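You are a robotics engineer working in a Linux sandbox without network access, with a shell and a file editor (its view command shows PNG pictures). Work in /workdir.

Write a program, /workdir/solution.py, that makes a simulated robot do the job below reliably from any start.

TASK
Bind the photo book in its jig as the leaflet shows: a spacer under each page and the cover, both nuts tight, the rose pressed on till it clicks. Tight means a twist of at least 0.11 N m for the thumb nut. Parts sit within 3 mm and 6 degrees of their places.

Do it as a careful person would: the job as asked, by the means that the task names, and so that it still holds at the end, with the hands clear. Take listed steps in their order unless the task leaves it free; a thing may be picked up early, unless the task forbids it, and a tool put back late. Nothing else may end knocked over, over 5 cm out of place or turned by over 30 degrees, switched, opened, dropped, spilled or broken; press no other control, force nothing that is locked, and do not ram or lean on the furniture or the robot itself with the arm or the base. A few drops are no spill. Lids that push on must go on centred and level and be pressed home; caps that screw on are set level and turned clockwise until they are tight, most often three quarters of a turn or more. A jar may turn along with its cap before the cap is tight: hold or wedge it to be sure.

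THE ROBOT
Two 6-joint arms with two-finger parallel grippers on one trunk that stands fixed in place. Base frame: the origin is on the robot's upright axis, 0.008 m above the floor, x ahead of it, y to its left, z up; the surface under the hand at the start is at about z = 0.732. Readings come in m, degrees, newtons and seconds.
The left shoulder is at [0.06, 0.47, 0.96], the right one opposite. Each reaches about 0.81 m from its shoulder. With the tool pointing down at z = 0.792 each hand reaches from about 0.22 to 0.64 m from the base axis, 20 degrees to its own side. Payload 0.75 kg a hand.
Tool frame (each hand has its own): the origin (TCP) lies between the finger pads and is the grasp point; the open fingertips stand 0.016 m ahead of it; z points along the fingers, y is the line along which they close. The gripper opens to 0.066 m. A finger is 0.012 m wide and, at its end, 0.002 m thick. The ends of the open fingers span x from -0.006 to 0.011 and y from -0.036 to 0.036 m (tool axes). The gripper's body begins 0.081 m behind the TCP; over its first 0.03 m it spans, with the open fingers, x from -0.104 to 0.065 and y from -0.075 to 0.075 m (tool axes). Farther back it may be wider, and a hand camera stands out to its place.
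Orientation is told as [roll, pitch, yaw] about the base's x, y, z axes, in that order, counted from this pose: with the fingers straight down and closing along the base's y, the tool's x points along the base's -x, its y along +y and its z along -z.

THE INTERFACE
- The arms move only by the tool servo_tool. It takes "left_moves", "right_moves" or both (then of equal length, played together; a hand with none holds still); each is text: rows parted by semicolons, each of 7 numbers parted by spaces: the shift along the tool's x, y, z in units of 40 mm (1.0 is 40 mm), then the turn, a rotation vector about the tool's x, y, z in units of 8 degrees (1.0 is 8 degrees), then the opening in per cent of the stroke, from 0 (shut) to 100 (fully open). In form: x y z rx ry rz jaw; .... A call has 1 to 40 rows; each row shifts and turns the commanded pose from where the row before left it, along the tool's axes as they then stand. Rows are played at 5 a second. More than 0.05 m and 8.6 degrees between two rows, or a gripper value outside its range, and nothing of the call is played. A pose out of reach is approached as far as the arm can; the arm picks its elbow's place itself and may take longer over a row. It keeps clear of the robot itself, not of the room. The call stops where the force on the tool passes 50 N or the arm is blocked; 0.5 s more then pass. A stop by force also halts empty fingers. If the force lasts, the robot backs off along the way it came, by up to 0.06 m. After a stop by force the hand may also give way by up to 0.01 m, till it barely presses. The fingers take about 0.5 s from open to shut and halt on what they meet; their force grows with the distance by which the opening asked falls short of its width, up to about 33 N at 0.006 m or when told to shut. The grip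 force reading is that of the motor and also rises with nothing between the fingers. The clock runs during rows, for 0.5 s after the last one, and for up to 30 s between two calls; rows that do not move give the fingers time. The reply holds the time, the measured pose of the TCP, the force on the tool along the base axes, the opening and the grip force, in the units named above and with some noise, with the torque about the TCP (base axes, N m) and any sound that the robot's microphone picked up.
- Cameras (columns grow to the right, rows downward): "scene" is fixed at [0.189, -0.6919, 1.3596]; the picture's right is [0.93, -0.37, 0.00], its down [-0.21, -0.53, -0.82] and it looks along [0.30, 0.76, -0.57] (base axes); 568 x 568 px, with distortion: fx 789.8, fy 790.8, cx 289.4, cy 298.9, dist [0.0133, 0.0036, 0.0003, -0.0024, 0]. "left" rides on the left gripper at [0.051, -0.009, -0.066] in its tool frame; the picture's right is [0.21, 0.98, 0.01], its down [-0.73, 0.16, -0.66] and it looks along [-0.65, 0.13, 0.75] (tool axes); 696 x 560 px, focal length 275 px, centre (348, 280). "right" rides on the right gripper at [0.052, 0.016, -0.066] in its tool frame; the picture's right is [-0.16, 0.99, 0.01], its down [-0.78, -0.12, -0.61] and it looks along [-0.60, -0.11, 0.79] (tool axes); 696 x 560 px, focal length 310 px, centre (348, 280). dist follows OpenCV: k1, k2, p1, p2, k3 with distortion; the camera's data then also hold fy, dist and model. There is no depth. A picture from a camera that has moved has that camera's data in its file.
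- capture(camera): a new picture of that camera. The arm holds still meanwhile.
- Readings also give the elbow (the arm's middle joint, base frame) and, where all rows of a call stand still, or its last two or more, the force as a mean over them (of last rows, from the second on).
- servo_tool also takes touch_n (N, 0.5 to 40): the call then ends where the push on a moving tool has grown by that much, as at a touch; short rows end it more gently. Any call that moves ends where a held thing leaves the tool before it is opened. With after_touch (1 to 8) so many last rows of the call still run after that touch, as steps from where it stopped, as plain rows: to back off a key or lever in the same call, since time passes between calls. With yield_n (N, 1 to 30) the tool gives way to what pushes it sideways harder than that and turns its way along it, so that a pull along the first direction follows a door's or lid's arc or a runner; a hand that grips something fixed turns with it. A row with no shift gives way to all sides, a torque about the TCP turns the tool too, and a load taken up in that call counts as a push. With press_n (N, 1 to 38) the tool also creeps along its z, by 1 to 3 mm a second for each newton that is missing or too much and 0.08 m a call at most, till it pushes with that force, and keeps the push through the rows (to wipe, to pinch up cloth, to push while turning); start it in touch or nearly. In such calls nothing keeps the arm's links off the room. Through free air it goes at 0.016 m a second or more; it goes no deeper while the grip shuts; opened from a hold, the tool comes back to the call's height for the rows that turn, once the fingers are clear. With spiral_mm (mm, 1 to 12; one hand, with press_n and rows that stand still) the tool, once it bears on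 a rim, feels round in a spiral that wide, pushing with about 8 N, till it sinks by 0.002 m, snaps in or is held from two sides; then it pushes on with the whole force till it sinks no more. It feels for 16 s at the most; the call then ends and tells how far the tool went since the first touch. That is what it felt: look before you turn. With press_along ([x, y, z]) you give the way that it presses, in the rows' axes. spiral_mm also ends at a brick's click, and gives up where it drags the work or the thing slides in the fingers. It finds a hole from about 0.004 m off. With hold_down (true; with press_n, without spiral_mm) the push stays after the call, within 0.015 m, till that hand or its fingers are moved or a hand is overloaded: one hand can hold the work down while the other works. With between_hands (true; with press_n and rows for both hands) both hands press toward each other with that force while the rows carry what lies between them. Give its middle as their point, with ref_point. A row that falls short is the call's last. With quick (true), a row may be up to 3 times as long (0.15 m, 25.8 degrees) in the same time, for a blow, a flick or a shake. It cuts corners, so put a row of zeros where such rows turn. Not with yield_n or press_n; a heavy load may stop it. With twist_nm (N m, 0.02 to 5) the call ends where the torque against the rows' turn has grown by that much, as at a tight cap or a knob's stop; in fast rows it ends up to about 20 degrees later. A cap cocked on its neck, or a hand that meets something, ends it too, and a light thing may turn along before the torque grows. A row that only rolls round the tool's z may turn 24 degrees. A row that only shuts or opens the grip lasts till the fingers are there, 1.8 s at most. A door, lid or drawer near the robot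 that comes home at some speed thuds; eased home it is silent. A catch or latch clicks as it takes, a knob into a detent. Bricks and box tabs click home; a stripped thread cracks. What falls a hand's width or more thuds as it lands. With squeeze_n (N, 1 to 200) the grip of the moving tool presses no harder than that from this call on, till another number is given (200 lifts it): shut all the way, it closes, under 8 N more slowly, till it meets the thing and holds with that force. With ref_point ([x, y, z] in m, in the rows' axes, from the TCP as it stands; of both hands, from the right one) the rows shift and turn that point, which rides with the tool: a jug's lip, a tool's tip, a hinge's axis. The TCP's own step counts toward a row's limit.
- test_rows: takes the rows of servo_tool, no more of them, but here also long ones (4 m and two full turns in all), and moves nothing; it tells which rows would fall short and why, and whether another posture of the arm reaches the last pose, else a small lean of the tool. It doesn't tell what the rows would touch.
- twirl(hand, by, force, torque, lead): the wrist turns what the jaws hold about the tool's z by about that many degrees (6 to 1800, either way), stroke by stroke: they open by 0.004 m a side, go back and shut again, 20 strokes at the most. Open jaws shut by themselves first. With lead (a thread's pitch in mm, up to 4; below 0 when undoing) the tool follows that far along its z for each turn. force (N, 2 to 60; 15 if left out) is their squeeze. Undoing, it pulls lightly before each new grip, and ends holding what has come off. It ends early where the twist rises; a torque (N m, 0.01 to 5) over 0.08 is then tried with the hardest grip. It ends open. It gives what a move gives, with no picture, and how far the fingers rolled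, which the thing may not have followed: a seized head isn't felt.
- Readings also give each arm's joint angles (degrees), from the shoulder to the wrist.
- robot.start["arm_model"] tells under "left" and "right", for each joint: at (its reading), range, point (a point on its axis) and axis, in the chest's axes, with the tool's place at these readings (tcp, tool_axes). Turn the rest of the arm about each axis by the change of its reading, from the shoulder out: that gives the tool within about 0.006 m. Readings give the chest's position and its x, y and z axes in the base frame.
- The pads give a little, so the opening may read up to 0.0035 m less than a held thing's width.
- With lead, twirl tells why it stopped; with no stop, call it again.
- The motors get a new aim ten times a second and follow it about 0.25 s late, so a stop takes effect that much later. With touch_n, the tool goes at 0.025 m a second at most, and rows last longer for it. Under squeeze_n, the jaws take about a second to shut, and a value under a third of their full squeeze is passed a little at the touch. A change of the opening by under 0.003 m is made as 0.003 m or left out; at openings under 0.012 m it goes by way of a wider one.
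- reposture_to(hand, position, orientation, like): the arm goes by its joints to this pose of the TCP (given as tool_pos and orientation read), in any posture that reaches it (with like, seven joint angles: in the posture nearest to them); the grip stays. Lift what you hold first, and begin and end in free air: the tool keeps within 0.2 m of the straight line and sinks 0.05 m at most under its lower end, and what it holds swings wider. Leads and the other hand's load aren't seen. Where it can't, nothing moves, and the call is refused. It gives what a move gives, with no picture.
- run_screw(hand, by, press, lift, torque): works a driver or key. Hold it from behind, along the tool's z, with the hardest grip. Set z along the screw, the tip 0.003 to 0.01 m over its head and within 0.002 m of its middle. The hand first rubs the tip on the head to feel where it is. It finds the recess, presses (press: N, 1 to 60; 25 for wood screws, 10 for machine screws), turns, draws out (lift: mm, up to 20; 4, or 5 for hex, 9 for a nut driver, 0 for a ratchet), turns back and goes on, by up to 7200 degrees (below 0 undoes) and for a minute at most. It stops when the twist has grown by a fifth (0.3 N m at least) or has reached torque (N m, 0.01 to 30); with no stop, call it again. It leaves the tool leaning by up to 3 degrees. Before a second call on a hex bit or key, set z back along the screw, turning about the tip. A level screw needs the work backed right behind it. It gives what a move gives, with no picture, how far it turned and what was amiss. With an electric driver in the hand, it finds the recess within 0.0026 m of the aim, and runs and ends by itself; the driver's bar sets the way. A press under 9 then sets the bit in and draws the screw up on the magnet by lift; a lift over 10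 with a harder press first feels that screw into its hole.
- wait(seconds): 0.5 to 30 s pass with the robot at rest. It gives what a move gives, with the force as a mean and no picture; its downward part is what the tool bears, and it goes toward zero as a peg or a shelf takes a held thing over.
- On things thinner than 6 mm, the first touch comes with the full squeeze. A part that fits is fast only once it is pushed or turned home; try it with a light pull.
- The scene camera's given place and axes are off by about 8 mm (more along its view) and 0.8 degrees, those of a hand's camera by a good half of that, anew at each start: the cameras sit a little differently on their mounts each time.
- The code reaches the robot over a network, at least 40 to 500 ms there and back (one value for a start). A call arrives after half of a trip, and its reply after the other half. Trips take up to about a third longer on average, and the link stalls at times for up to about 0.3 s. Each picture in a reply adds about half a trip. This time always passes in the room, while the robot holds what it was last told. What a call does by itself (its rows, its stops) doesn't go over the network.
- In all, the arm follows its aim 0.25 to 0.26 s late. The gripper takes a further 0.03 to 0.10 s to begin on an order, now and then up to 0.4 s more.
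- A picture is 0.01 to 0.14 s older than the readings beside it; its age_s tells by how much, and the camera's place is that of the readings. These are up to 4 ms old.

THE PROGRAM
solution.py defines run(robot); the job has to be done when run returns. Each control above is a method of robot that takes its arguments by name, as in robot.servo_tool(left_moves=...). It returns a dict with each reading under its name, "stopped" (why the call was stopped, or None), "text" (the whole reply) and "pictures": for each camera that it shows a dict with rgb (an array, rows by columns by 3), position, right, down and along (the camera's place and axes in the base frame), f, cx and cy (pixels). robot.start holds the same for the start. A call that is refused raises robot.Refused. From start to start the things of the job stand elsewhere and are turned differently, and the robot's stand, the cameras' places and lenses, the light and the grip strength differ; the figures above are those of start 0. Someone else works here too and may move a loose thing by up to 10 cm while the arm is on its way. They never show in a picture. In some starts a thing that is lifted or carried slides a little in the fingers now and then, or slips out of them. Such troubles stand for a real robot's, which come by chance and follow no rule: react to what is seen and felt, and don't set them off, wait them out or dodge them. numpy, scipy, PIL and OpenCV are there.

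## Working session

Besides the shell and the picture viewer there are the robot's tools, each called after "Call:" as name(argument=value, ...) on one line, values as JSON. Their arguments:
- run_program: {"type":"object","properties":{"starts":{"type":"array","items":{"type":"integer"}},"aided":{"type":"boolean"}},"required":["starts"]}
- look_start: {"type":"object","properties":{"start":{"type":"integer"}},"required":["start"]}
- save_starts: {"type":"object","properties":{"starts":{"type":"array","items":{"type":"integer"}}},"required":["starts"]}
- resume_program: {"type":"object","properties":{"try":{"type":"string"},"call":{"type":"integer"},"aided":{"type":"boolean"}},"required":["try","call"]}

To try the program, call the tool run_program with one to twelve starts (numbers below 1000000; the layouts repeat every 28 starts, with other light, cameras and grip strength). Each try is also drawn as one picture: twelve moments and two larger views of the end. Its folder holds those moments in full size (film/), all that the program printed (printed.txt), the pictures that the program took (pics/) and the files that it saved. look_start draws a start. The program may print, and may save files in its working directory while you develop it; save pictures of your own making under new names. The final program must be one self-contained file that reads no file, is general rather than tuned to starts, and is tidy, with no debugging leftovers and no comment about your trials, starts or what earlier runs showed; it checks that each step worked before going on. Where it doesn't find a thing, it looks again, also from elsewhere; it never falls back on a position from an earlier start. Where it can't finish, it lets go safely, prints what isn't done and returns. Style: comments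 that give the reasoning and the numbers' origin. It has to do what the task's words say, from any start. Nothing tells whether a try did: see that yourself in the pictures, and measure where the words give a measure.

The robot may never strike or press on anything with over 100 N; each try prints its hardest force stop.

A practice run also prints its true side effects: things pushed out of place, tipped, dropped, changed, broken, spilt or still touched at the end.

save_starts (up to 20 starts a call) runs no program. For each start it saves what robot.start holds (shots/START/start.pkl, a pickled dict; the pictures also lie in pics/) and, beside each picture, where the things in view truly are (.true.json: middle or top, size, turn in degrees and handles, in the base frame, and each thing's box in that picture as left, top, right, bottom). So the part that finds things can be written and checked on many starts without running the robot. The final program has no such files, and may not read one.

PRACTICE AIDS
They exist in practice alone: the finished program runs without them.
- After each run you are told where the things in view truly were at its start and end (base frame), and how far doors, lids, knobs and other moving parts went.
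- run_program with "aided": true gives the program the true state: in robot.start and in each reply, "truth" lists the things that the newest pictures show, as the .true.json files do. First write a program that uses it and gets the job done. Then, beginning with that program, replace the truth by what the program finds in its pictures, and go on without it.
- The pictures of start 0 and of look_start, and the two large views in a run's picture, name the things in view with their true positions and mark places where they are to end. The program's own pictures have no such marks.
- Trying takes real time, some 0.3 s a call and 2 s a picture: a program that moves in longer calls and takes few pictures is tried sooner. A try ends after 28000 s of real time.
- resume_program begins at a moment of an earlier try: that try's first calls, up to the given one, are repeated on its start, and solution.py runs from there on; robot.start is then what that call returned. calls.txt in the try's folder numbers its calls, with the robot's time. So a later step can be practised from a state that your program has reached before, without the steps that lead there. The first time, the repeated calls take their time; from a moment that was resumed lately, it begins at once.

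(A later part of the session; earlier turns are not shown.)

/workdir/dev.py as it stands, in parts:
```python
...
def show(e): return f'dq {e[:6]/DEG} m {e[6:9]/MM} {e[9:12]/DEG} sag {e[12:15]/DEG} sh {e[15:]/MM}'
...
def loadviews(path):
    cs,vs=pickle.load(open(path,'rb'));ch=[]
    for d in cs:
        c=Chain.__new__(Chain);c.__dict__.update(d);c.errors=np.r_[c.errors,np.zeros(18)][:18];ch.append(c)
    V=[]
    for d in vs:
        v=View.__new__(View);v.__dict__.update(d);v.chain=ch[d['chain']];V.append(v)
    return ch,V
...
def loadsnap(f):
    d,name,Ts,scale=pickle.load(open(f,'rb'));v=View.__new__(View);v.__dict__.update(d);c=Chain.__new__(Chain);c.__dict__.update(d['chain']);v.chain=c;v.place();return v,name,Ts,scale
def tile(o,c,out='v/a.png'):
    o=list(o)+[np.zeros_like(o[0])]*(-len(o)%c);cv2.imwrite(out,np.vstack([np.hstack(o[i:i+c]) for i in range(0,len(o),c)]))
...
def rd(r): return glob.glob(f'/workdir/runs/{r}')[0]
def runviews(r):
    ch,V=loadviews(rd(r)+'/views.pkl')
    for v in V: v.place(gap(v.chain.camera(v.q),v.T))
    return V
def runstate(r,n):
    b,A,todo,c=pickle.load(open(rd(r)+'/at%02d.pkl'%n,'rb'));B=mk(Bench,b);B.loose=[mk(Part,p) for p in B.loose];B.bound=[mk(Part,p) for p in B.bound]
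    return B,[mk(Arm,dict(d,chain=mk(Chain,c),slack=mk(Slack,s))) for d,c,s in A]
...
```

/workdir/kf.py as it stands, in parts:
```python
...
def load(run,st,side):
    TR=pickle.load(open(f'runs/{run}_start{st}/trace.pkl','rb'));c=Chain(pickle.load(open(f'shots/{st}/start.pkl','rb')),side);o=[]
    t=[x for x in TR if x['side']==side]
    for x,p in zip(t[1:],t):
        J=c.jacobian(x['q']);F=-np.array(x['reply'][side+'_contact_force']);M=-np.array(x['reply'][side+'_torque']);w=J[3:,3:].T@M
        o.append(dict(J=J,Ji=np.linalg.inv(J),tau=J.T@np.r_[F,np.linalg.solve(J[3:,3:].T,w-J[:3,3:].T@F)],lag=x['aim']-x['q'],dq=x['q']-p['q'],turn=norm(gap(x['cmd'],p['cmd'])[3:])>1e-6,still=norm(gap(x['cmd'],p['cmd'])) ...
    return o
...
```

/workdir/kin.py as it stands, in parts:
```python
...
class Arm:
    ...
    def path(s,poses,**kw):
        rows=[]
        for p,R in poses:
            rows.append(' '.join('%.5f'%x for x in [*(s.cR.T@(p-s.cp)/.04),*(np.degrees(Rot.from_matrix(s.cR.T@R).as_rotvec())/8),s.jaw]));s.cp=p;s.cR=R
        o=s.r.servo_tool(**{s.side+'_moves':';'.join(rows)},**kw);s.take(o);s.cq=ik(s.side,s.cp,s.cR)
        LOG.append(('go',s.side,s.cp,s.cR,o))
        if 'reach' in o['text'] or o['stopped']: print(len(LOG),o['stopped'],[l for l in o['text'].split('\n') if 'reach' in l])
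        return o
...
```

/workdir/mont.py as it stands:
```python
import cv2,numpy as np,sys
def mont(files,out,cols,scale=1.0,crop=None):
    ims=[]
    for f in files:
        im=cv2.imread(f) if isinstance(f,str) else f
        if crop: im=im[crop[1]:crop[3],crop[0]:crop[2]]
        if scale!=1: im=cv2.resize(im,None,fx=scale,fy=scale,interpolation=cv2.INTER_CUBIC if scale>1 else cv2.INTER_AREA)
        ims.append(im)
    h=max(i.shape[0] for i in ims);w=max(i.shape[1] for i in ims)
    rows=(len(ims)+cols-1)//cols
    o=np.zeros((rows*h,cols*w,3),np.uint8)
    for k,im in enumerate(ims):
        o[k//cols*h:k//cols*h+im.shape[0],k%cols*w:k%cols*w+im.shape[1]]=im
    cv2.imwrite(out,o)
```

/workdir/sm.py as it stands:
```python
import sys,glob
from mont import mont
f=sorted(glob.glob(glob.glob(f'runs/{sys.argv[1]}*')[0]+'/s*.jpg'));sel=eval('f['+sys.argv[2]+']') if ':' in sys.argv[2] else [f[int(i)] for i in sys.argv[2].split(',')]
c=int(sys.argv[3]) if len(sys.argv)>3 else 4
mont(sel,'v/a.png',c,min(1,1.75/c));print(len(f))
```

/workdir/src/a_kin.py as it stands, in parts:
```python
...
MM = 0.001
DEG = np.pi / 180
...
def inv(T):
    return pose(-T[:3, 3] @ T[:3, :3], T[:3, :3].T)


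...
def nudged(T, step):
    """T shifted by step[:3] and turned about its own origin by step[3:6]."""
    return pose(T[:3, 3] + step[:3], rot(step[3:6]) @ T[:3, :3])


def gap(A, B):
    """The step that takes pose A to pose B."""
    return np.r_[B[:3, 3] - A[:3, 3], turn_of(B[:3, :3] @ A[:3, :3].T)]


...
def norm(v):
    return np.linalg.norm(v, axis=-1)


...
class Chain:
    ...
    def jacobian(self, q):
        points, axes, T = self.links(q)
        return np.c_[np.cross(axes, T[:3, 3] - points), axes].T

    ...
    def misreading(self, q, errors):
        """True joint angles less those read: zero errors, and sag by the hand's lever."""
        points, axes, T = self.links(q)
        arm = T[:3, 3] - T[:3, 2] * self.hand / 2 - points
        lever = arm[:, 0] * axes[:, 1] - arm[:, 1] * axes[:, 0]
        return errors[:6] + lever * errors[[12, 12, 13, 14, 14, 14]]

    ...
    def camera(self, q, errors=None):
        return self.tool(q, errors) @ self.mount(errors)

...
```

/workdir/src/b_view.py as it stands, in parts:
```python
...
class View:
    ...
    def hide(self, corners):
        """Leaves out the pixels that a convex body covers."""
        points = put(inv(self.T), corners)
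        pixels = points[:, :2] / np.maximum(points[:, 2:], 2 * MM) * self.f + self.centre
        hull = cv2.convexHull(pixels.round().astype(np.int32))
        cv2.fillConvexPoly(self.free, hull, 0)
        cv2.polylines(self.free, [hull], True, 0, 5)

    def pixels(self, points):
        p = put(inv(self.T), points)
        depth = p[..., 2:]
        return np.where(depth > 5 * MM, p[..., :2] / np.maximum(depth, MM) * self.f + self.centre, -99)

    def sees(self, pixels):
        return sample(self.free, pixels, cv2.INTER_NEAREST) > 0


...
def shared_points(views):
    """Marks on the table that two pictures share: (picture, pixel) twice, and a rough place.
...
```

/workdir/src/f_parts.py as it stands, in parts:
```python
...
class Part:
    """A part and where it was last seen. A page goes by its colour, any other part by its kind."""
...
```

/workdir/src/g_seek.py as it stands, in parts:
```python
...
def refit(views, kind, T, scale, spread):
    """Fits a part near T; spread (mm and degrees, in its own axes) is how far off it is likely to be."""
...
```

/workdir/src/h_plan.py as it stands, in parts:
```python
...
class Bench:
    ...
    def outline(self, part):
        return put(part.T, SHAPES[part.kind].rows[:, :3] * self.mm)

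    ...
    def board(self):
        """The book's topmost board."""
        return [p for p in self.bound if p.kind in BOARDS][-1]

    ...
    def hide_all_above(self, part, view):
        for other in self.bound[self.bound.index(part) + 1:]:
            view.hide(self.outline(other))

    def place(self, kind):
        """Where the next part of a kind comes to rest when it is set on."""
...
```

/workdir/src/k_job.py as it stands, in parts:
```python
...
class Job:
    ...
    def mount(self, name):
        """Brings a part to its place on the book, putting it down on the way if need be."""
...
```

```bash
cd /workdir; cat src/b_view.py; sed -n '75,181p' src/a_kin.py
```

```text
# ---------------------------------------------------------------------------- pictures

def given_pose(picture):
    axes = np.c_[picture["right"], picture["down"], picture["along"]]
    return pose(picture["position"], rot(turn_of(axes)))


# One finger in the tool's frame, its pad at y = 0 (mm, traced from pictures of the hand).
FINGER = np.array([[-2, 0, 16.5], [7.8, 0, 16.5], [-2, 2.6, 16.5], [7.8, 2.6, 16.5],
                   [-41, 10, -85], [21, 6, -45], [-41, 48, -85], [22, 29, -45], [19, 22, -26]]) * MM


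class View:
    """A hand camera's picture, with the joint angles that it was taken at."""

    def __init__(self, chain, picture, opening):
        self.chain, self.opening = chain, opening
        self.f = picture["f"]
        self.centre = np.array([picture["cx"], picture["cy"]]) - 0.5
        self.rgb = np.ascontiguousarray(picture["rgb"], np.uint8)
        if "dist" in picture:
            K = np.array([[self.f, 0, self.centre[0]], [0, self.f, self.centre[1]], [0, 0, 1]])
            lens = K.copy()
            lens[1, 1] = picture["fy"]
            self.rgb = cv2.undistort(self.rgb, lens, np.array(picture["dist"], float), None, K)
        self.q = chain.backward(given_pose(picture) @ inv(chain.given_mount))
        self.place()

    def place(self, slip=np.zeros(6)):
        """Works out the camera's pose, and the pixels that the fingers leave free."""
        self.T = nudged(self.chain.camera(self.q), slip)
        self.tool = self.T @ inv(self.chain.mount())
        self.free = np.ones(self.rgb.shape[:2], np.uint8)
        for side in (1, -1):
            self.hide(put(self.tool, (FINGER + [0, self.opening / 2, 0]) * [1, side, 1]))
        self.field = edge_field(self.rgb, self.free, 1.5)

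    def hide(self, corners):
        """Leaves out the pixels that a convex body covers."""
        points = put(inv(self.T), corners)
        pixels = points[:, :2] / np.maximum(points[:, 2:], 2 * MM) * self.f + self.centre
        hull = cv2.convexHull(pixels.round().astype(np.int32))
        cv2.fillConvexPoly(self.free, hull, 0)
        cv2.polylines(self.free, [hull], True, 0, 5)

    def pixels(self, points):
        p = put(inv(self.T), points)
        depth = p[..., 2:]
        return np.where(depth > 5 * MM, p[..., :2] / np.maximum(depth, MM) * self.f + self.centre, -99)

    def sees(self, pixels):
        return sample(self.free, pixels, cv2.INTER_NEAREST) > 0


def sample(image, pixels, how=cv2.INTER_LINEAR):
    grid = pixels if pixels.ndim == 3 else pixels[None]
    values = cv2.remap(image, grid.astype(np.float32), None, how)
    return values if pixels.ndim == 3 else values[0]


def level_grid(low, high, step, z):
    """Points of a level plane; the first index runs along x, the second along y."""
    x, y = np.meshgrid(np.arange(low[0], high[0], step), np.arange(low[1], high[1], step), indexing="ij")
    return np.stack([x, y, np.full_like(x, z)], -1)


# ------------------------------------------------------------------------- calibration

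TABLE_GUESS = 0.732                     # the task's figure; good to a centimetre or two
BENCH = np.array([0.12, -0.48]), np.array([0.74, 0.44])     # what lies between the arms


def shared_points(views):
    """Marks on the table that two pictures share: (picture, pixel) twice, and a rough place.

    The pictures are first laid flat on the table by the readings, so that a mark looks the
    same from every side and lies within a few centimetres of its partner.
    """
    step = 0.7 * MM
    grid = level_grid(*BENCH, step, TABLE_GUESS + 0.015)
    sift, found = cv2.SIFT_create(900, contrastThreshold=0.02), []
    for view in views:
        pixels = view.pixels(grid)
        sight = view.T[:3, 3] - grid
        usable = view.sees(pixels) & (sight[..., 2] > 0.5 * norm(sight))
        flat = sample(cv2.cvtColor(view.rgb, cv2.COLOR_RGB2GRAY), pixels)
        marks = sift.detect(flat, cv2.erode(usable.astype(np.uint8), np.ones((11, 11))))
        marks = list({m.pt: m for m in marks if m.size < 16}.values())
        for mark in marks:
            mark.angle = 0
        marks, looks = sift.compute(flat, marks)
        found.append((grid[0, 0] + step * np.reshape([(m.pt[1], m.pt[0], 0) for m in marks], (-1, 3)), looks))
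    which, pixels, places = [], [], []
    for i, (here, looks) in enumerate(found):
        for j, (there, others) in enumerate(found[:i]):
            if min(len(here), len(there)) < 10:
                continue
            near = (norm(here[:, None] - there) < 0.07).astype(np.uint8)
            pairs = np.reshape([(m[0].queryIdx, m[0].trainIdx)
                                for m in cv2.BFMatcher().knnMatch(looks, others, 2, near)
                                if len(m) == 2 and m[0].distance < 0.7 * m[1].distance], (-1, 2))
            if len(pairs) < 10:
                continue
            agree = cv2.findHomography(here[pairs[:, 0], :2] / MM, there[pairs[:, 1], :2] / MM, cv2.RANSAC, 5)[1]
            if agree is None or agree.sum() < 10:
                continue
            for a, b in pairs[agree.ravel() > 0]:
                which.append((i, j))
                pixels.append((views[i].pixels(here[a]), views[j].pixels(there[b])))
                places.append((here[a] + there[b]) / 2)
    return np.array(which), np.array(pixels), np.array(places)


def calibrate(chains, views):
    """Bundle adjustment over both arms' errors. Returns the marks' places."""
    which, pixels, X = shared_points(views)
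    if len(X) < 200:
        raise Trouble("the pictures share too few marks to calibrate the arms")
    n, size = len(views), len(chains[0].errors)
    shared = size * len(chains)
    # Spreads: the task's figures for joints and mounts. Each picture may besides be a
    # little off by itself, being up to 0.14 s older than its readings.
    arm_spread = [1 * DEG] + [3 * DEG] * 5 + [8 * MM] * 3 + [0.4 * DEG] * 3 + [1 * DEG, 2 * DEG, 5 * DEG] + [3 * MM] * 3
    stiff = 1 / np.array(arm_spread * len(chains) + ([0.15 * MM] * 3 + [0.04 * DEG] * 3) * n) ** 2
    x = np.r_[np.concatenate([c.errors for c in chains]), np.zeros(6 * n)]
    focal = np.array([v.f for v in views])[which][..., None]
    rays = (pixels - np.array([v.centre for v in views])[which]) / focal
    for blur in (30, 20, 10, 6, 4, 2, 2, 1, 1, 0.5, 0.5, 0.3, 0.3, 0.3, 0.3, 0.3):
        cameras, D = [], np.c_[np.zeros((6 * n, shared)), np.eye(6 * n)]
        for i, view in enumerate(views):
            at = size * chains.index(view.chain)
            errors = x[at:at + size]
            T = view.chain.camera(view.q, errors)
            for k, e in enumerate(np.eye(size) * 1e-5):
                D[6 * i:6 * i + 6, at + k] = gap(T, view.chain.camera(view.q, errors + e)) / 1e-5
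            cameras.append(nudged(T, x[shared + 6 * i:]))
        C = np.array(cameras)[which]
        d = X[:, None] - C[..., :3, 3]
        Y = np.einsum("nki,nkij->nkj", d, C[..., :3, :3])
        depth = np.maximum(Y[..., 2:], 0.02)
        miss = (Y[..., :2] / depth - rays) * focal
        P = np.concatenate([np.broadcast_to(np.eye(2), (len(X), 2, 2, 2)), -(Y[..., :2] / depth)[..., None]], -1)
        error = norm(miss.reshape(-1, 4))
        weight = (1 / np.hypot(1, error / blur) / 0.3)[:, None, None]       # marks are good to 0.3 px
        JX = (P * (focal / depth * weight)[..., None]) @ C[..., :3, :3].swapaxes(-1, -2)
        JC = np.zeros((len(X), 4, 12))
        for k in (0, 1):
            JC[:, 2 * k:2 * k + 2, 6 * k:6 * k + 6] = np.concatenate([-JX[:, k], np.cross(JX[:, k], d[:, k, None])], -1)
        JX, r = JX.reshape(-1, 4, 3), (miss * weight).reshape(-1, 4, 1)
        # Each mark's place is eliminated on its own, which leaves a small dense system.
        solve_x = np.linalg.inv(JX.swapaxes(1, 2) @ JX + np.eye(3)) @ JX.swapaxes(1, 2)
        rest = np.eye(4) - JX @ solve_x
        columns = np.repeat((6 * which[..., None] + np.arange(6)).reshape(-1, 1, 12), 4, 1)
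        A = sparse.csr_matrix(((rest @ JC).ravel(), columns.ravel(), np.arange(4 * len(X) + 1) * 12),
                              shape=(4 * len(X), 6 * n))
        step = -np.linalg.solve(D.T @ (A.T @ A).toarray() @ D + np.diag(stiff),
                                D.T @ (A.T @ (rest @ r).ravel()) + stiff * x)
        X = X - (solve_x @ (r + JC @ (D @ step)[columns[:, 0], None]))[..., 0]
        x = x + step
    for k, chain in enumerate(chains):
        chain.errors = x[size * k:size * (k + 1)]
    for i, view in enumerate(views):
        view.place(x[shared + 6 * i:])
    if np.median(error) > 0.6:
        raise Trouble("the pictures do not agree with any calibration of the arms")
    return X[error < 0.5]




def raised(T, height):
    return pose(UP * height) @ T


def heading(T):
    return np.arctan2(T[1, 0], T[0, 0])


def lean(T):
    return np.arccos(np.clip(T[2, 2], -1, 1))


def levelled(T):
    return pose(T[:3, 3], rz(heading(T)))


def wrap(angle):
    return (angle + np.pi) % (2 * np.pi) - np.pi


def norm(v):
    return np.linalg.norm(v, axis=-1)


# -------------------------------------------------------------------------- kinematics

class Chain:
    """One arm: waist, shoulder, elbow and a wrist whose three axes meet in a point."""

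    KINK = np.arctan2(0.06, 0.30)       # the upper arm's bend, as arm_model's points show it
    FLANGE = ry(90 * DEG)

    def __init__(self, start, side):
        model = start["arm_model"][side]
        chest = pose(start["chest position"], np.array(start["chest axes"]).T)
        points = put(chest, model["point"])
        self.first = chest @ pose(model["tcp"], rot(turn_of(np.array(model["tool_axes"]).T)))
        self.shoulder = points[1]
        self.upper = norm(points[3] - points[1])
        self.fore = norm(points[5] - points[3])
        self.hand = norm(self.first[:3, 3] - points[5])
        self.given_mount = inv(self.first) @ given_pose(start["pictures"][side])
        # Six joint zero errors, the camera mount's error, the sag of shoulder, elbow and
        # wrist under the arm's own weight, and a shift of the whole arm.
        self.errors = np.zeros(18)

    def links(self, q):
        """A point on each joint's axis, the axes, and the tool's pose."""
        waist = rz(q[0])
        elbow = self.shoulder + (waist @ ry(q[1] + self.KINK))[:, 2] * self.upper
        fore = waist @ ry(q[1] + q[2] - 90 * DEG) @ rx(q[3])
        wrist = elbow + fore[:, 0] * self.fore
        R = fore @ ry(q[4]) @ rx(q[5]) @ self.FLANGE
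        points = np.array([self.shoulder, self.shoulder, elbow, wrist, wrist, wrist])
        axes = np.array([UP, waist[:, 1], waist[:, 1], fore[:, 0], fore[:, 1], R[:, 2]])
        return points, axes, pose(wrist + R[:, 2] * self.hand, R)

    def forward(self, q):
        return self.links(q)[2]

    def jacobian(self, q):
        points, axes, T = self.links(q)
        return np.c_[np.cross(axes, T[:3, 3] - points), axes].T

    def backward(self, T):
        """Joint angles (elbow up, wrist bent down) for a tool pose, or for an array of them.

        A pose beyond reach gives a stretched elbow, which is outside the ranges in use.
        """
        w = T[..., :3, 3] - T[..., :3, 2] * self.hand - self.shoulder
        c = np.clip((norm(w) ** 2 - self.upper ** 2 - self.fore ** 2) / (2 * self.upper * self.fore), -1, 1)
        bend = np.arccos(c)
        q0 = np.arctan2(w[..., 1], w[..., 0])
        q1 = (np.arctan2(norm(w[..., :2]), w[..., 2]) - self.KINK
              - np.arctan2(self.fore * np.sin(bend), self.upper + self.fore * c))
        q2 = bend + self.KINK
        fore = Rotation.from_euler("ZY", np.stack([q0, q1 + q2 - 90 * DEG], -1).reshape(-1, 2))
        M = fore.inv().as_matrix().reshape(w.shape + (3,)) @ T[..., :3, :3] @ self.FLANGE.T
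        return np.stack([q0, q1, q2, np.arctan2(M[..., 1, 0], -M[..., 2, 0]),
                         np.arccos(np.clip(M[..., 0, 0], -1, 1)), np.arctan2(M[..., 0, 1], M[..., 0, 2])], -1)

    def misreading(self, q, errors):
        """True joint angles less those read: zero errors, and sag by the hand's lever."""
        points, axes, T = self.links(q)
        arm = T[:3, 3] - T[:3, 2] * self.hand / 2 - points
        lever = arm[:, 0] * axes[:, 1] - arm[:, 1] * axes[:, 0]
        return errors[:6] + lever * errors[[12, 12, 13, 14, 14, 14]]

    def tool(self, q, errors=None):
        """Where the tool truly is when the joints read q."""
        errors = self.errors if errors is None else errors
        return pose(errors[15:]) @ self.forward(q + self.misreading(q, errors))

    def mount(self, errors=None):
        return nudged(self.given_mount, (self.errors if errors is None else errors)[6:12])

    def camera(self, q, errors=None):
        return self.tool(q, errors) @ self.mount(errors)

    def reading(self, T, like=None):
        """What the joints read when the tool truly is at T. Many poses share the sag of posture like."""
        q = self.backward(pose(-self.errors[15:]) @ T)
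        return q - self.misreading(q - self.errors[:6] if like is None else like, self.errors)
```

```bash
cd /workdir; cat > t.py <<'E'
from dev import *
r='032_start16'
B,A=runstate(r,0)
n=0
for f in sorted(glob.glob(rd(r)+'/s*.pkl')):
    d,name,Ts,scale=pickle.load(open(f,'rb'))
    if name!='round': continue
    v=loadsnap(f)[0]
    v.hide(B.outline(Part('spacer',B.place('spacer'))))
    fit=refit([v],'back',B.book,B.scale,[3,3,.3,.2,.2,1.5]);print(f[-8:],'q%.2f seen %.2f'%(fit.quality,fit.seen),gap(B.book,fit.T)/U,v.q/DEG)
    n+=1
    if n>=12: break
print(show(A[0].chain.errors));print(show(A[1].chain.errors))
E
python t.py; python sm.py 032_start32 123,124,125,126,127,129 3
```

```text
s013.pkl q0.86 seen 0.31 [ -4.6  -12.08  -1.2   -1.06  -1.78  -0.86] [-34.51  63.98  28.56 -25.68  97.87 -58.38]
s014.pkl q0.84 seen 0.48 [-0.85  0.37  0.18 -0.09  0.01 -0.2 ] [ -28.84   45.92   64.26  -30.02   56.13 -109.77]
s015.pkl q0.89 seen 0.52 [-0.51  0.26  0.18 -0.06 -0.01  0.1 ] [ -40.29   25.83  100.65  -12.51   24.98 -166.  ]
s016.pkl q0.89 seen 0.52 [-2.3  -5.2   0.67 -0.61 -0.17 -0.74] [ -37.16   60.29   36.59  -28.89   72.98 -104.77]
s027.pkl q0.80 seen 0.30 [-9.56 -8.57  4.03 -0.79  1.7  -0.81] [-34.55  63.02  31.73 -25.65  96.27 -58.02]
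s028.pkl q0.74 seen 0.47 [-7.4   0.08  4.17 -2.34  1.19 -0.01] [ -31.48   45.11   66.76  -29.61   53.8  -111.96]
s029.pkl q0.84 seen 0.59 [-6.99  0.15  3.71 -1.62  5.04 -0.18] [ -39.93   32.55   88.81  -11.1    30.62 -167.32]
s030.pkl q0.74 seen 0.51 [-10.53  -9.55   3.57  -0.41   3.79  -1.3 ] [ -36.27   62.73   31.49  -28.79   75.47 -105.53]
s032.pkl q0.62 seen 0.37 [-8.48 -4.48  2.42  0.99 -0.89 -0.94] [-33.44  61.02  34.55 -25.06  95.57 -56.14]
s033.pkl q0.48 seen 0.60 [-7.74 -0.12  2.72 -0.05 -0.03  0.12] [ -29.21   46.21   64.08  -29.72   56.05 -110.56]
s034.pkl q0.81 seen 0.56 [-6.79 -1.12  1.73 -3.08  2.45 -0.22] [ -39.69   31.36   91.15  -12.09   29.41 -165.84]
s035.pkl q0.76 seen 0.44 [-8.46 -3.67  2.87  0.14  5.33 -0.59] [ -34.94   58.8    39.43  -29.24   72.22 -102.54]
dq [-0.94 -0.   -0.26  5.24  1.1   1.22] m [ 2.69  3.77 -4.79] [-0.03  0.2   0.01] sag [-0.19 -0.26  1.81] sh [ 0.95 -1.58  5.39]
dq [-0.79 -0.13 -0.49  4.64  4.    1.13] m [ 6.2  -2.05 -8.11] [-0.35  0.38  0.02] sag [-0.06  0.39  0.51] sh [-0.95  1.58 -5.39]
154
```

View /workdir/v/a.png

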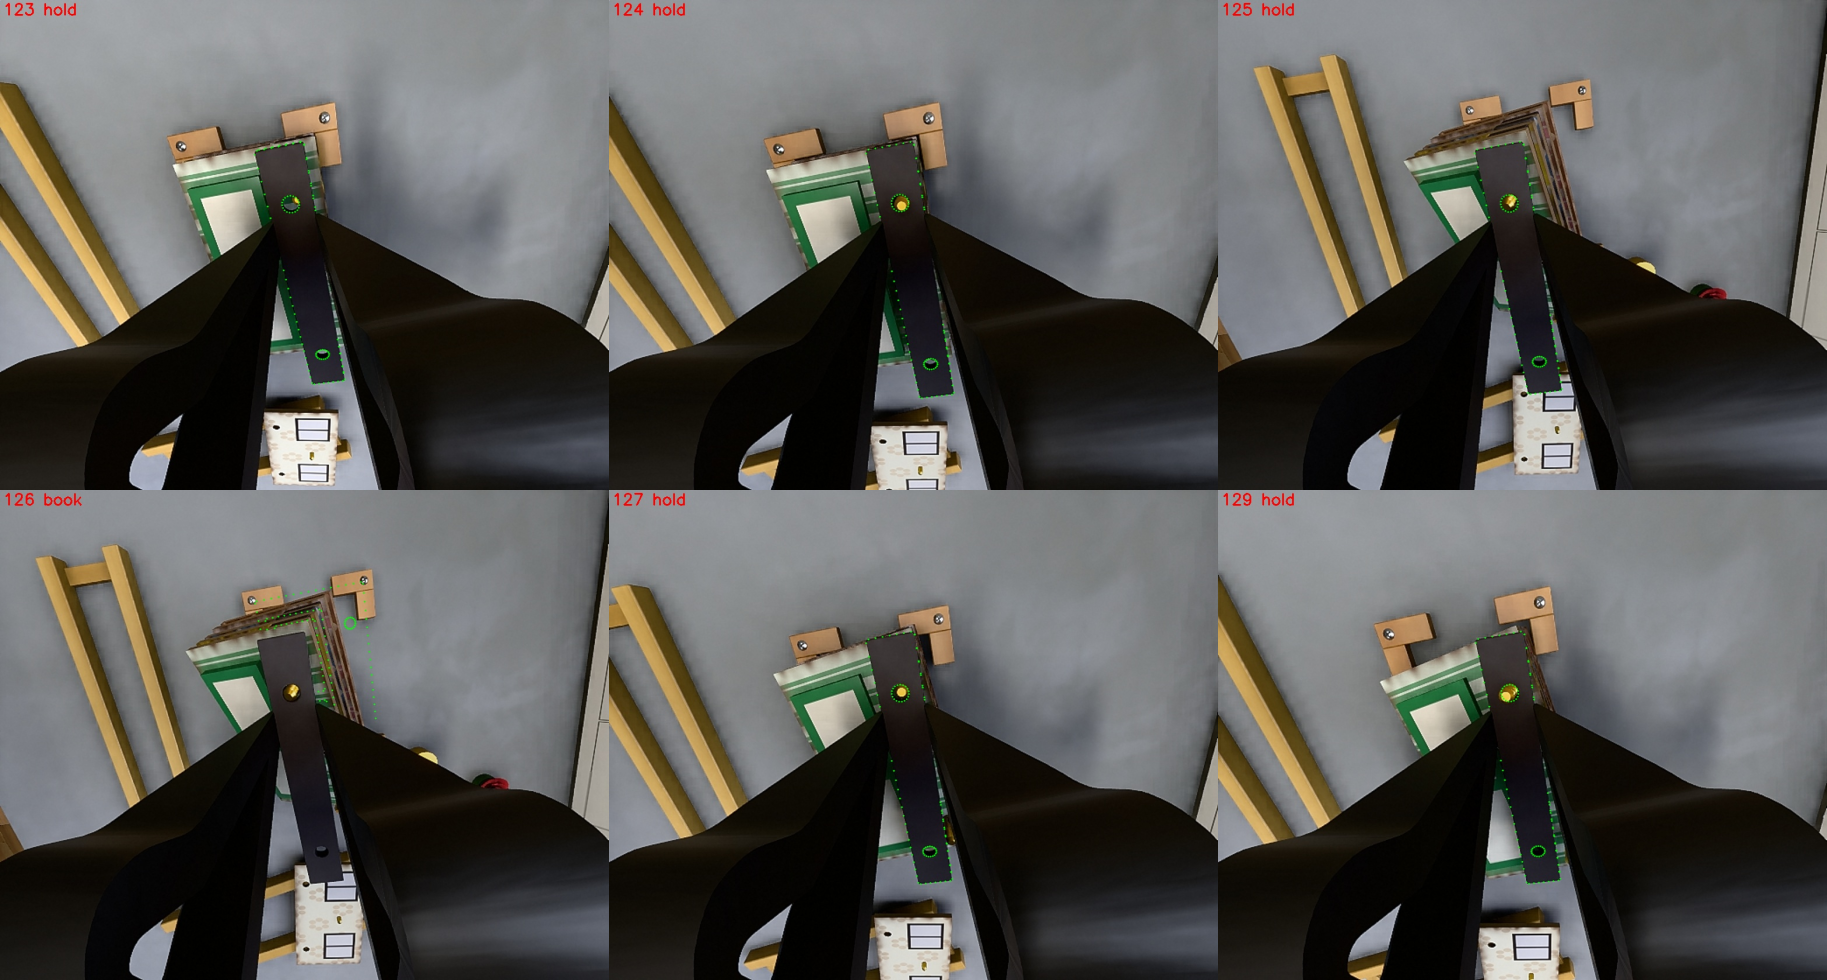

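```bash
cd /workdir; cat > t.py <<'E'
from dev import *
r='032_start16'
B,A=runstate(r,0)
TR=pickle.load(open(rd(r)+'/trace.pkl','rb'))
Q=np.array([t['q'] for t in TR])
for i in (13,14,15,16,27,30):
    v=loadsnap(rd(r)+'/s%03d.pkl'%i)[0]
    k=np.argmin(norm(Q-v.q));t=TR[k];s=t['side']
    print(i,k,(v.q-Q[k])/DEG,'aim-q',(t['aim']-t['q'])/DEG,t['reply'][s+'_contact_force'],t['reply'][s+'_torque'],t['reply'][s+'_joint angles'],t['reply'][s+'_tool_pos'],t['reply']['right_tool_pos'])
print()
for r in sorted(glob.glob('runs/032_*')):
    r=r[5:]
    ats=sorted(glob.glob(rd(r)+'/at*.pkl'))
    if len(ats)<13: continue
    B,A=runstate(r,12)
    fs=[f for f in sorted(glob.glob(rd(r)+'/s*.pkl'))][-4:]
    for f in fs:
        v=loadsnap(f)[0];B.hide_all_above(B.board,v)
        fit=refit([v],'cover',B.board.T,B.scale,[3,3,.3,.2,.2,1.5]);print(r,'q%.2f seen %.2f'%(fit.quality,fit.seen),gap(B.board.T,fit.T)/U,(v.q/DEG).round())
E
python t.py
```

```text
13 66 [ 0.03  0.02 -0.01 -0.02  0.05  0.  ] aim-q [-0.16 -1.15  2.29  0.26 -1.18  0.73] [-22.7, 15.7, 0.4] [-0.24, -0.14, 0.12] [34.5, 64.1, 0.0, 28.4, 25.7, 97.9, 58.4] [0.4732, 0.0816, 0.8475] [0.3033, -0.4611, 0.9957]
14 67 [ 0.02  0.06 -0.14  0.02  0.15  0.01] aim-q [ 0.05 -1.84  0.91  0.19 -0.69 -0.08] [20.7, -11.5, -4.3] [0.0, 0.29, -0.1] [28.8, 46.0, 0.0, 64.2, 30.1, 56.1, 109.7] [0.54, 0.1108, 0.8487] [0.3033, -0.4611, 0.9956]
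15 68 [ 0.04 -0.04  0.08 -0.23  0.02  0.23] aim-q [-0.23 -1.15  0.54  0.02 -0.29 -0.22] [11.8, -10.4, -4.4] [0.16, 0.05, -0.09] [40.3, 25.9, 0.0, 100.5, 12.5, 24.9, 165.9] [0.4472, 0.1179, 0.8516] [0.3033, -0.4611, 0.9956]
16 69 [ 0.02  0.19 -0.33  0.03  0.23  0.02] aim-q [ 0.08 -0.55  1.04 -0.21 -0.75  0.59] [-17.4, 12.4, 1.1] [-0.01, -0.06, 0.01] [37.2, 60.3, 0.0, 36.6, 28.9, 72.9, 104.8] [0.5031, 0.0181, 0.8478] [0.3033, -0.4611, 0.9956]
27 115 [-0.    0.08 -0.1   0.02  0.01 -0.04] aim-q [-0.25 -2.25  1.6   0.34 -0.74  0.6 ] [29.4, -20.0, -3.8] [0.05, 0.32, -0.09] [34.5, 63.1, 0.0, 31.6, 25.7, 96.3, 58.0] [0.4699, 0.0834, 0.8415] [0.3031, -0.4611, 0.9955]
30 118 [-0.01  0.19 -0.34  0.05  0.21 -0.1 ] aim-q [ 0.06 -0.7   1.34 -0.25 -0.78  0.78] [-23.0, 16.8, 0.5] [-0.04, -0.29, 0.13] [36.3, 62.9, 0.0, 31.3, 28.8, 75.5, 105.5] [0.5135, 0.0218, 0.8495] [0.303, -0.4611, 0.9955]

032_start3 q0.98 seen 0.66 [-0.13  0.41 -0.06  0.05  0.02  0.16] [-40.  63.  33. -23.  96. -59.]
032_start3 q0.97 seen 0.38 [-0.39  0.32  0.06  0.01  0.01  0.11] [ -35.   33.   91.  -31.   44. -104.]
032_start3 q0.25 seen 0.09 [-9.    7.15  0.01  0.08 -0.18 -1.19] [ -44.   17.  119.   -9.   18. -166.]
032_start3 q0.97 seen 0.66 [-0.27  0.68 -0.05  0.    0.02  0.16] [ -43.   52.   56.  -27.   64. -103.]
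032_start33 q0.97 seen 0.46 [-0.22 -0.01 -0.27  0.1  -0.02 -0.07] [-40.  61.  34. -19.  96. -56.]
032_start33 q0.95 seen 0.36 [-0.14  0.46  0.03  0.01  0.01  0.16] [ -34.   34.   87.  -26.   48. -102.]
032_start33 q0.24 seen 0.14 [-9.12 12.79 -2.83 -2.15 -0.42  3.34] [ -46.   18.  115.   -2.   21. -167.]
032_start33 q0.98 seen 0.67 [-0.27  0.09 -0.24 -0.02 -0.01  0.1 ] [-42.  52.  53. -23.  66. -99.]
032_start39 q0.97 seen 0.64 [0.07 0.29 0.12 0.05 0.03 0.05] [ 25.  61.  34.  20. 104.  47.]
032_start39 q0.95 seen 0.67 [-0.36 -0.36  0.22  0.11  0.04  0.07] [18. 32. 91. 32. 55. 92.]
032_start39 q0.97 seen 0.65 [-0.44 -0.46  0.22  0.05  0.04  0.17] [ 32.  32.  90.  15.  37. 155.]
032_start39 q0.97 seen 0.66 [-0.88 -0.3   0.1   0.05  0.02  0.19] [26. 43. 70. 29. 69. 86.]
032_start45 q0.98 seen 0.60 [-0.24 -0.01 -0.07  0.01  0.   -0.04] [-36.  47.  64. -21.  85. -49.]
032_start45 q0.97 seen 0.57 [-0.36 -0.17  0.18 -0.04  0.02 -0.05] [-31.  28.  98. -31.  45. -98.]
032_start45 q0.98 seen 0.69 [-0.14 -0.09  0.02  0.01  0.02 -0.01] [ -44.   21.  110.   -6.   25. -166.]
032_start45 q0.98 seen 0.61 [-0.    0.09  0.05 -0.    0.   -0.03] [-40.  39.  79. -28.  58. -93.]
032_start6 q0.94 seen 0.40 [-0.69 -0.77 -0.06  0.02 -0.    0.47] [-39.  63.  29. -21. 101. -57.]
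032_start6 q0.97 seen 0.70 [-0.26 -0.95 -0.09  0.06  0.01  0.43] [ -34.   42.   70.  -24.   56. -109.]
032_start6 q0.96 seen 0.76 [-0.17 -0.89 -0.05 -0.01 -0.    0.48] [ -44.   28.   96.   -5.   32. -166.]
032_start6 q0.97 seen 0.64 [-0.54 -0.82 -0.13 -0.03 -0.01  0.44] [ -41.   58.   39.  -23.   75. -103.]
032_start9 q0.96 seen 0.51 [ 0.18 -0.07 -0.24 -0.01 -0.01  0.08] [37. 59. 38. 24. 95. 56.]
032_start9 q0.98 seen 0.36 [ 0.05 -0.42 -0.08 -0.01  0.02 -0.07] [ 30.  30.  94.  33.  45. 100.]
032_start9 q0.65 seen 0.27 [-3.71 -8.98 -4.49  4.32  0.42 -2.25] [ 43.  17. 116.   9.  20. 166.]
032_start9 q0.97 seen 0.60 [-0.26 -0.39 -0.25  0.04  0.02  0.03] [41. 45. 67. 29. 60. 99.]
```

```bash
cd /workdir; cat > t.py <<'E'
from dev import *
r='032_start16'
B,A=runstate(r,0)
V=runviews(r)
for v in V[10:20]: print((v.q/DEG).round(),gap(v.chain.camera(v.q),v.T)/U)
o=[]
for i in (13,16):
    v=loadsnap(rd(r)+'/s%03d.pkl'%i)[0]
    im=cv2.resize(v.rgb[...,::-1],None,fx=1.25,fy=1.25)
    for p in B.loose+B.bound:
        px=v.pixels(B.outline(p))
        for x in (px[v.sees(px)]+.5)*1.25-.5: cv2.circle(im,tuple((x*8).round().astype(int).tolist()),7,(0,255,0),-1,cv2.LINE_AA,3)
    o.append(im)
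tile(o,2)
E
python t.py
```

```text
[-50.  45.  33.  -2. 106. -31.] [-0.12  0.93  0.03  0.19  0.09  0.42]
[-34.  32.  65.  -7.  90. -43.] [-0.06 -0.23  0.04 -0.07  0.   -0.05]
[-35.  51.  52. -25.  81. -81.] [ 0.26 -0.32  0.33 -0.   -0.12  0.09]
[ -32.   24.   87.  -21.   52. -127.] [ 0.08 -0.08  0.15 -0.05  0.01 -0.04]
[ -55.   35.   80.   -3.   62. -144.] [ 0.09  0.09  0.14  0.05 -0.02 -0.05]
[-39.  34.  70.  -8.  99. -19.] [-0.06 -0.21  0.31 -0.04 -0.04 -0.05]
[-50.  47.  56.   0.  78.   0.] [ 0.3  -0.01  0.05  0.01 -0.05 -0.01]
[-54.  54.  46.  18.  98.  46.] [-0.27 -0.   -0.33 -0.    0.06  0.02]
[-59.  39.  68.   6.  73.  89.] [-0.11 -0.03 -0.31  0.02  0.02 -0.1 ]
[-51.  28.  85.  26.  57. 107.] [-0.12 -0.14 -0.42 -0.    0.04 -0.16]
```

View /workdir/v/a.png

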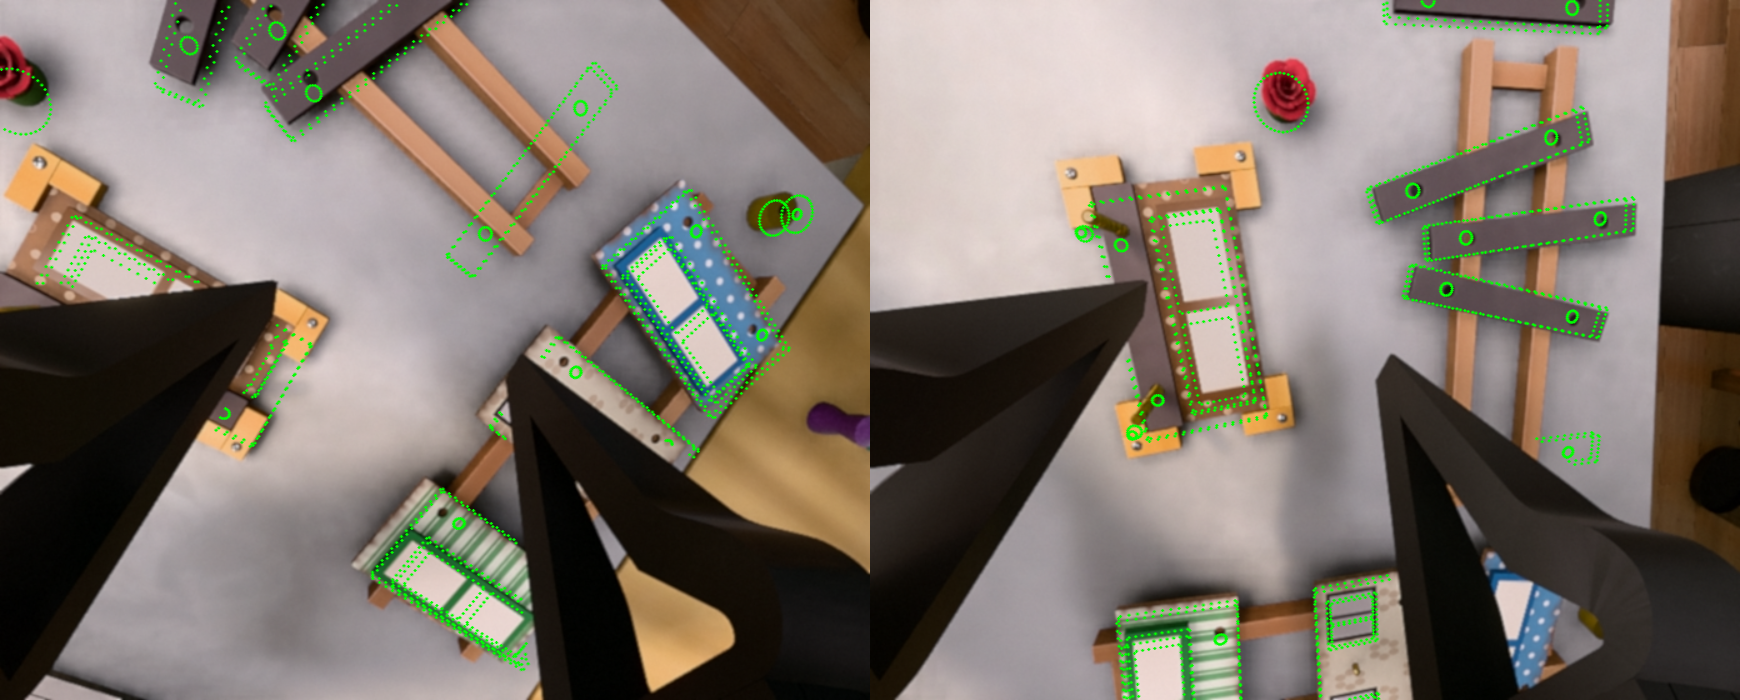

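```bash
cd /workdir; cat > t.py <<'E'
from dev import *
from scipy.optimize import least_squares
r='032_start16'
B,A=runstate(r,0)
V=runviews(r)[:20]
N=[loadsnap(rd(r)+'/s%03d.pkl'%i)[0] for i in (13,14,15,16,27,30,32,35)]
which,pixels,X=shared_points(V+N)
# group marks of new views: triangulate from survey partners
for n,v in enumerate(N):
    sel=(which[:,0]==20+n)&(which[:,1]<20)
    w,px=which[sel,1],pixels[sel]
    def res(s):
        T=nudged(v.T,s*U);o=[]
        a=np.c_[(px[:,0]-v.centre)/v.f,np.ones(len(px))]@T[:3,:3].T
        b=np.array([V[j].T[:3,:3]@np.r_[(p-V[j].centre)/V[j].f,1] for j,p in zip(w,px[:,1])])
        c=np.array([V[j].T[:3,3] for j in w])-T[:3,3]
        m=np.cross(a,b);return np.sum(m*c,1)/norm(m)/MM
    s=least_squares(res,np.zeros(6),loss='soft_l1',f_scale=1).x
    s=least_squares(res,s,loss='cauchy',f_scale=.3).x
    tool=nudged(v.T,s*U)@inv(v.chain.mount())
    print((v.q/DEG).round(),len(w),'med %.2f'%np.median(abs(res(s))),'slip',s,'joint',np.linalg.solve(v.chain.jacobian(v.q),gap(v.tool,tool))/DEG)
E
python t.py
```

```text
[-35.  64.  29. -26.  98. -58.] 764 med 0.21 slip [ 2.81 10.26 -0.06 -0.14  0.02  1.42] joint [ 1.08 -3.95  7.91  0.06 -3.76  1.45]
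[ -29.   46.   64.  -30.   56. -110.] 688 med 0.28 slip [ 6.89 -0.54 -0.76  0.09  1.4   0.76] joint [ 0.29  1.51 -2.87  0.3   2.15 -1.84]
[ -40.   26.  101.  -13.   25. -166.] 854 med 0.28 slip [ 0.65  0.03 -0.25 -0.03  0.05  0.  ] joint [ 0.07  0.1  -0.12 -0.18  0.06  0.19]
[ -37.   60.   37.  -29.   73. -105.] 494 med 0.30 slip [ 1.74  3.62 -0.51  0.29 -0.2   0.82] joint [ 0.26 -1.03  1.99  0.3  -1.12 -0.06]
[-35.  63.  32. -26.  96. -58.] 580 med 0.19 slip [ 1.71  7.48 -0.18 -0.08 -0.03  1.05] joint [ 0.76 -2.63  5.27  0.03 -2.56  0.92]
[ -36.   63.   31.  -29.   75. -106.] 350 med 0.20 slip [ 3.63  9.36  0.12 -0.06 -0.08  1.27] joint [ 0.82 -2.81  5.56 -0.29 -2.72  1.02]
[-33.  61.  35. -25.  96. -56.] 668 med 0.19 slip [ 1.1   5.98 -0.16 -0.08 -0.06  0.87] joint [ 0.61 -1.95  3.88  0.   -1.94  0.63]
[ -35.   59.   39.  -29.   72. -103.] 302 med 0.28 slip [5.54 1.16 0.29 0.25 0.68 1.04] joint [ 0.33  1.1  -2.28  0.2   1.31 -1.58]
```

```bash
cd /workdir; cat > t.py <<'E'
from dev import *
for r in sorted(glob.glob('runs/03[012]_*')):
    if not os.path.exists(r+'/views.pkl'): continue
    ch,V=loadviews(r+'/views.pkl')
    TR=pickle.load(open(r+'/trace.pkl','rb')) if os.path.exists(r+'/trace.pkl') else []
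    s=''
    for a,side in enumerate(('right','left')):
        S=np.array([gap(v.chain.camera(v.q),v.T)/U for v in V[10*a:10*a+10]]);k=np.argmax(norm(S[:,3:]))
        L=np.array([np.r_[t['q'][2],t['aim']-t['q']]/DEG for t in TR if t['side']==side])
        m=L[:,0]<38
        s+=' | %d q2=%2.0f rz %5.2f  lag(n%3d) w%5.2f r%5.2f  dq2 %4.1f'%(k,V[10*a+k].q[2]/DEG,S[k,5],m.sum(),np.mean(L[m,1]) if m.any() else 0,np.mean(L[m,6]) if m.any() else 0,ch[a].misreading(V[10*a].q,ch[a].errors)[2]/DEG)
    print('%-12s'%r[5:],s)
E
python t.py
```

```text
030_start14   | 6 q2=55 rz -0.03  lag(n298) w-0.04 r 0.12  dq2  0.2 | 3 q2=86 rz -0.02  lag(n137) w-0.03 r 0.15  dq2  0.1
030_start2    | 1 q2=65 rz  0.03  lag(n 58) w 0.03 r-0.10  dq2 -0.1 | 8 q2=69 rz -0.03  lag(n169) w 0.02 r-0.16  dq2  0.1
030_start4    | 1 q2=65 rz  0.05  lag(n  1) w-0.00 r-0.29  dq2 -0.4 | 4 q2=79 rz -0.01  lag(n123) w 0.03 r 0.00  dq2 -0.0
030_start7    | 0 q2=31 rz -0.02  lag(n  2) w-0.06 r-0.08  dq2  0.1 | 9 q2=84 rz -0.04  lag(n288) w-0.00 r 0.02  dq2  0.1
031_start0    | 4 q2=80 rz -0.03  lag(n246) w-0.03 r-0.17  dq2 -0.3 | 0 q2=34 rz  0.05  lag(n  3) w-0.16 r 0.08  dq2  0.0
031_start11   | 9 q2=82 rz -0.08  lag(n 84) w-0.01 r 0.21  dq2  0.3 | 0 q2=41 rz  0.03  lag(n  0) w 0.00 r 0.00  dq2 -0.8
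031_start12   | 4 q2=81 rz -0.04  lag(n 18) w-0.08 r 0.26  dq2  0.1 | 4 q2=82 rz  0.03  lag(n147) w 0.02 r-0.02  dq2 -0.1
031_start15   | 5 q2=70 rz -0.03  lag(n  1) w 0.17 r-0.16  dq2 -0.3 | 0 q2=39 rz -0.02  lag(n  7) w 0.12 r 0.78  dq2  0.1
031_start16   | 1 q2=65 rz  0.02  lag(n  3) w 0.00 r-0.19  dq2 -0.4 | 0 q2=33 rz  0.40  lag(n 11) w-0.13 r-0.05  dq2 -0.5
031_start17   | 9 q2=82 rz -0.02  lag(n  2) w 0.03 r-0.12  dq2 -0.1 | 6 q2=54 rz  0.01  lag(n 94) w-0.05 r 0.16  dq2 -0.1
031_start42   | 0 q2=36 rz -0.01  lag(n114) w-0.03 r 0.01  dq2  0.1 | 0 q2=32 rz  0.06  lag(n 55) w-0.05 r-0.07  dq2  0.2
031_start5    | 4 q2=80 rz -0.04  lag(n230) w 0.00 r 0.01  dq2  0.2 | 4 q2=79 rz  0.03  lag(n 68) w-0.05 r 0.09  dq2  0.1
031_start8    | 5 q2=69 rz  0.04  lag(n166) w-0.61 r 0.10  dq2  0.1 | 0 q2=31 rz -0.02  lag(n 79) w-0.03 r 0.07  dq2 -0.0
032_start1    | 8 q2=67 rz -0.04  lag(n  1) w-0.19 r-0.44  dq2  0.7 | 0 q2=32 rz  0.08  lag(n  4) w-0.20 r-0.03  dq2  0.2
032_start10   | 0 q2=36 rz -0.05  lag(n  1) w-0.01 r 0.06  dq2 -0.1 | 4 q2=81 rz  0.02  lag(n  9) w 0.04 r 0.33  dq2  0.2
032_start13   | 5 q2=67 rz -0.01  lag(n  1) w-0.07 r-0.02  dq2 -0.9 | 7 q2=47 rz  0.04  lag(n  0) w 0.00 r 0.00  dq2  0.4
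032_start16   | 4 q2=81 rz -0.03  lag(n  1) w-0.13 r-0.00  dq2 -0.3 | 0 q2=33 rz  0.42  lag(n 35) w-0.07 r 0.37  dq2 -0.4
032_start3    | 0 q2=34 rz -0.05  lag(n 83) w 0.02 r 0.03  dq2  0.6 | 0 q2=38 rz  0.04  lag(n121) w-0.03 r-0.07  dq2  0.2
032_start32   | 4 q2=81 rz  0.00  lag(n  2) w 0.21 r-0.31  dq2 -0.2 | 0 q2=38 rz  0.04  lag(n  1) w-0.17 r 0.22  dq2 -0.1
032_start33   | 0 q2=37 rz -0.05  lag(n216) w-0.07 r-0.07  dq2  0.0 | 2 q2=55 rz -0.04  lag(n115) w-0.13 r 0.19  dq2  0.1
032_start39   | 1 q2=64 rz -0.01  lag(n 90) w 0.04 r 0.21  dq2  0.3 | 1 q2=69 rz -0.04  lag(n  0) w 0.00 r 0.00  dq2 -0.9
032_start43   | 3 q2=87 rz -0.01  lag(n  1) w 0.14 r-0.28  dq2 -0.2 | 2 q2=51 rz -0.02  lag(n 18) w 0.04 r 0.46  dq2 -0.0
032_start45   | 8 q2=65 rz -0.00  lag(n  3) w-0.02 r-0.29  dq2  0.0 | 2 q2=57 rz  0.02  lag(n119) w-0.08 r 0.25  dq2 -0.0
032_start6    | 2 q2=53 rz  0.04  lag(n 78) w 0.07 r 0.07  dq2 -0.1 | 4 q2=78 rz  0.05  lag(n 86) w-0.03 r-0.19  dq2 -0.5
032_start9    | 7 q2=44 rz -0.04  lag(n211) w-0.01 r-0.20  dq2  0.2 | 0 q2=32 rz  0.02  lag(n  4) w-0.15 r 0.02  dq2  0.1
```

```bash
cd /workdir; ls runs/032_start16 | grep -v '^s[0-9]' | head -20; ls runs/032_start16/film; python - <<'E'
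import pickle,numpy as np
np.set_printoptions(suppress=True,linewidth=200,precision=4)
for i in (15,16):
    st=pickle.load(open(f'shots/{i}/start.pkl','rb'))
    print(st['chest position'],st['chest axes'])
    for s in ('left','right'):
        m=st['arm_model'][s];print(s,m['at']);print(np.array(m['point'])[[0,1,3,5]].tolist(),m['axis'][0])
E
```

```text
at00.pkl
calls.txt
film
film.png
log.txt
pics
printed.txt
solution.py
trace.pkl
views.pkl
00_0s.png
01_61s.png
02_130s.png
03_221s.png
04_357s.png
05_575s.png
06_795s.png
07_1097s.png
08_1353s.png
09_1665s.png
10_1950s.png
11_2352s.png
[-0.0, -0.0001, 0.9599] [[1.0, 0.0, 0.0], [0.0, 1.0, 0.0], [0.0, 0.0, 1.0]]
left [55.47, 32.43, 0.0, 62.0, -0.05, 86.65, 55.22]
[[0.06, 0.47, -0.048], [0.06, 0.47, 0.0], [0.1797, 0.2961, 0.2213], [0.3492, 0.0496, 0.1981]] [0.0, 0.0, -1.0]
right [31.48, 9.6, 0.0, 82.9, 0.02, 88.58, 31.28]
[[0.06, -0.47, -0.0481], [0.06, -0.47, 0.0], [0.1527, -0.4132, 0.2859], [0.4083, -0.2567, 0.2728]] [0.0, 0.0, 1.0]
[0.0001, -0.0, 0.96] [[1.0, 0.0, 0.0], [0.0, 1.0, 0.0], [0.0, 0.0, 1.0]]
left [39.34, 2.45, 0.0, 96.1, -0.01, 82.47, 39.11]
[[0.06, 0.47, -0.0481], [0.06, 0.47, 0.0], [0.1159, 0.4241, 0.2972], [0.3454, 0.2361, 0.2526]] [0.0, 0.0, -1.0]
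right [53.35, 22.97, 0.0, 74.68, -0.12, 83.38, 53.03]
[[0.06, -0.47, -0.048], [0.06, -0.47, 0.0], [0.1626, -0.3321, 0.253], [0.3401, -0.0935, 0.213]] [0.0, 0.0, 1.0]
```

```bash
cd /workdir; python - <<'E'
import cv2,numpy as np
o=[cv2.imread('runs/032_start16/film/'+f) for f in ('00_0s.png','01_61s.png','03_221s.png')]
print(o[0].shape)
im=np.hstack(o);cv2.imwrite('v/a.png',cv2.resize(im,None,fx=1700/im.shape[1],fy=1700/im.shape[1],interpolation=cv2.INTER_AREA))
import pickle
TR=pickle.load(open('runs/032_start16/trace.pkl','rb'))
print(TR[66]['reply']['text'])
E
```

```text
(400, 640, 3)
t: 254.8
left_tool_pos: [0.4732, 0.0816, 0.8475]
left_orientation: [-5.5, 27.1, 21.3]
left_contact_force: [-22.7, 15.7, 0.4]
left_torque: [-0.24, -0.14, 0.12]
left_opening: 0.066
left_grip_force: 0.0
left_joint angles: [34.5, 64.1, 0.0, 28.4, 25.7, 97.9, 58.4]
left_elbow: [0.3039, 0.302, 1.0369]
right_tool_pos: [0.3033, -0.4611, 0.9957]
right_orientation: [-4.4, -2.0, 3.6]
right_contact_force: [9.2, 0.6, 1.6]
right_torque: [0.08, -0.26, 0.02]
right_opening: 0.066
right_grip_force: 0.0
right_joint angles: [5.8, -21.8, 0.0, 124.5, -4.6, 75.5, 3.3]
right_elbow: [0.004, -0.4759, 1.261]
left joints allow a turn about the tool's z of: [230.0, -110.0]
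chest position: [0.0001, -0.0, 0.96]
chest axes: [[1.0, 0.0, 0.0], [0.0, 1.0, 0.0], [0.0, 0.0, 1.0]]
```

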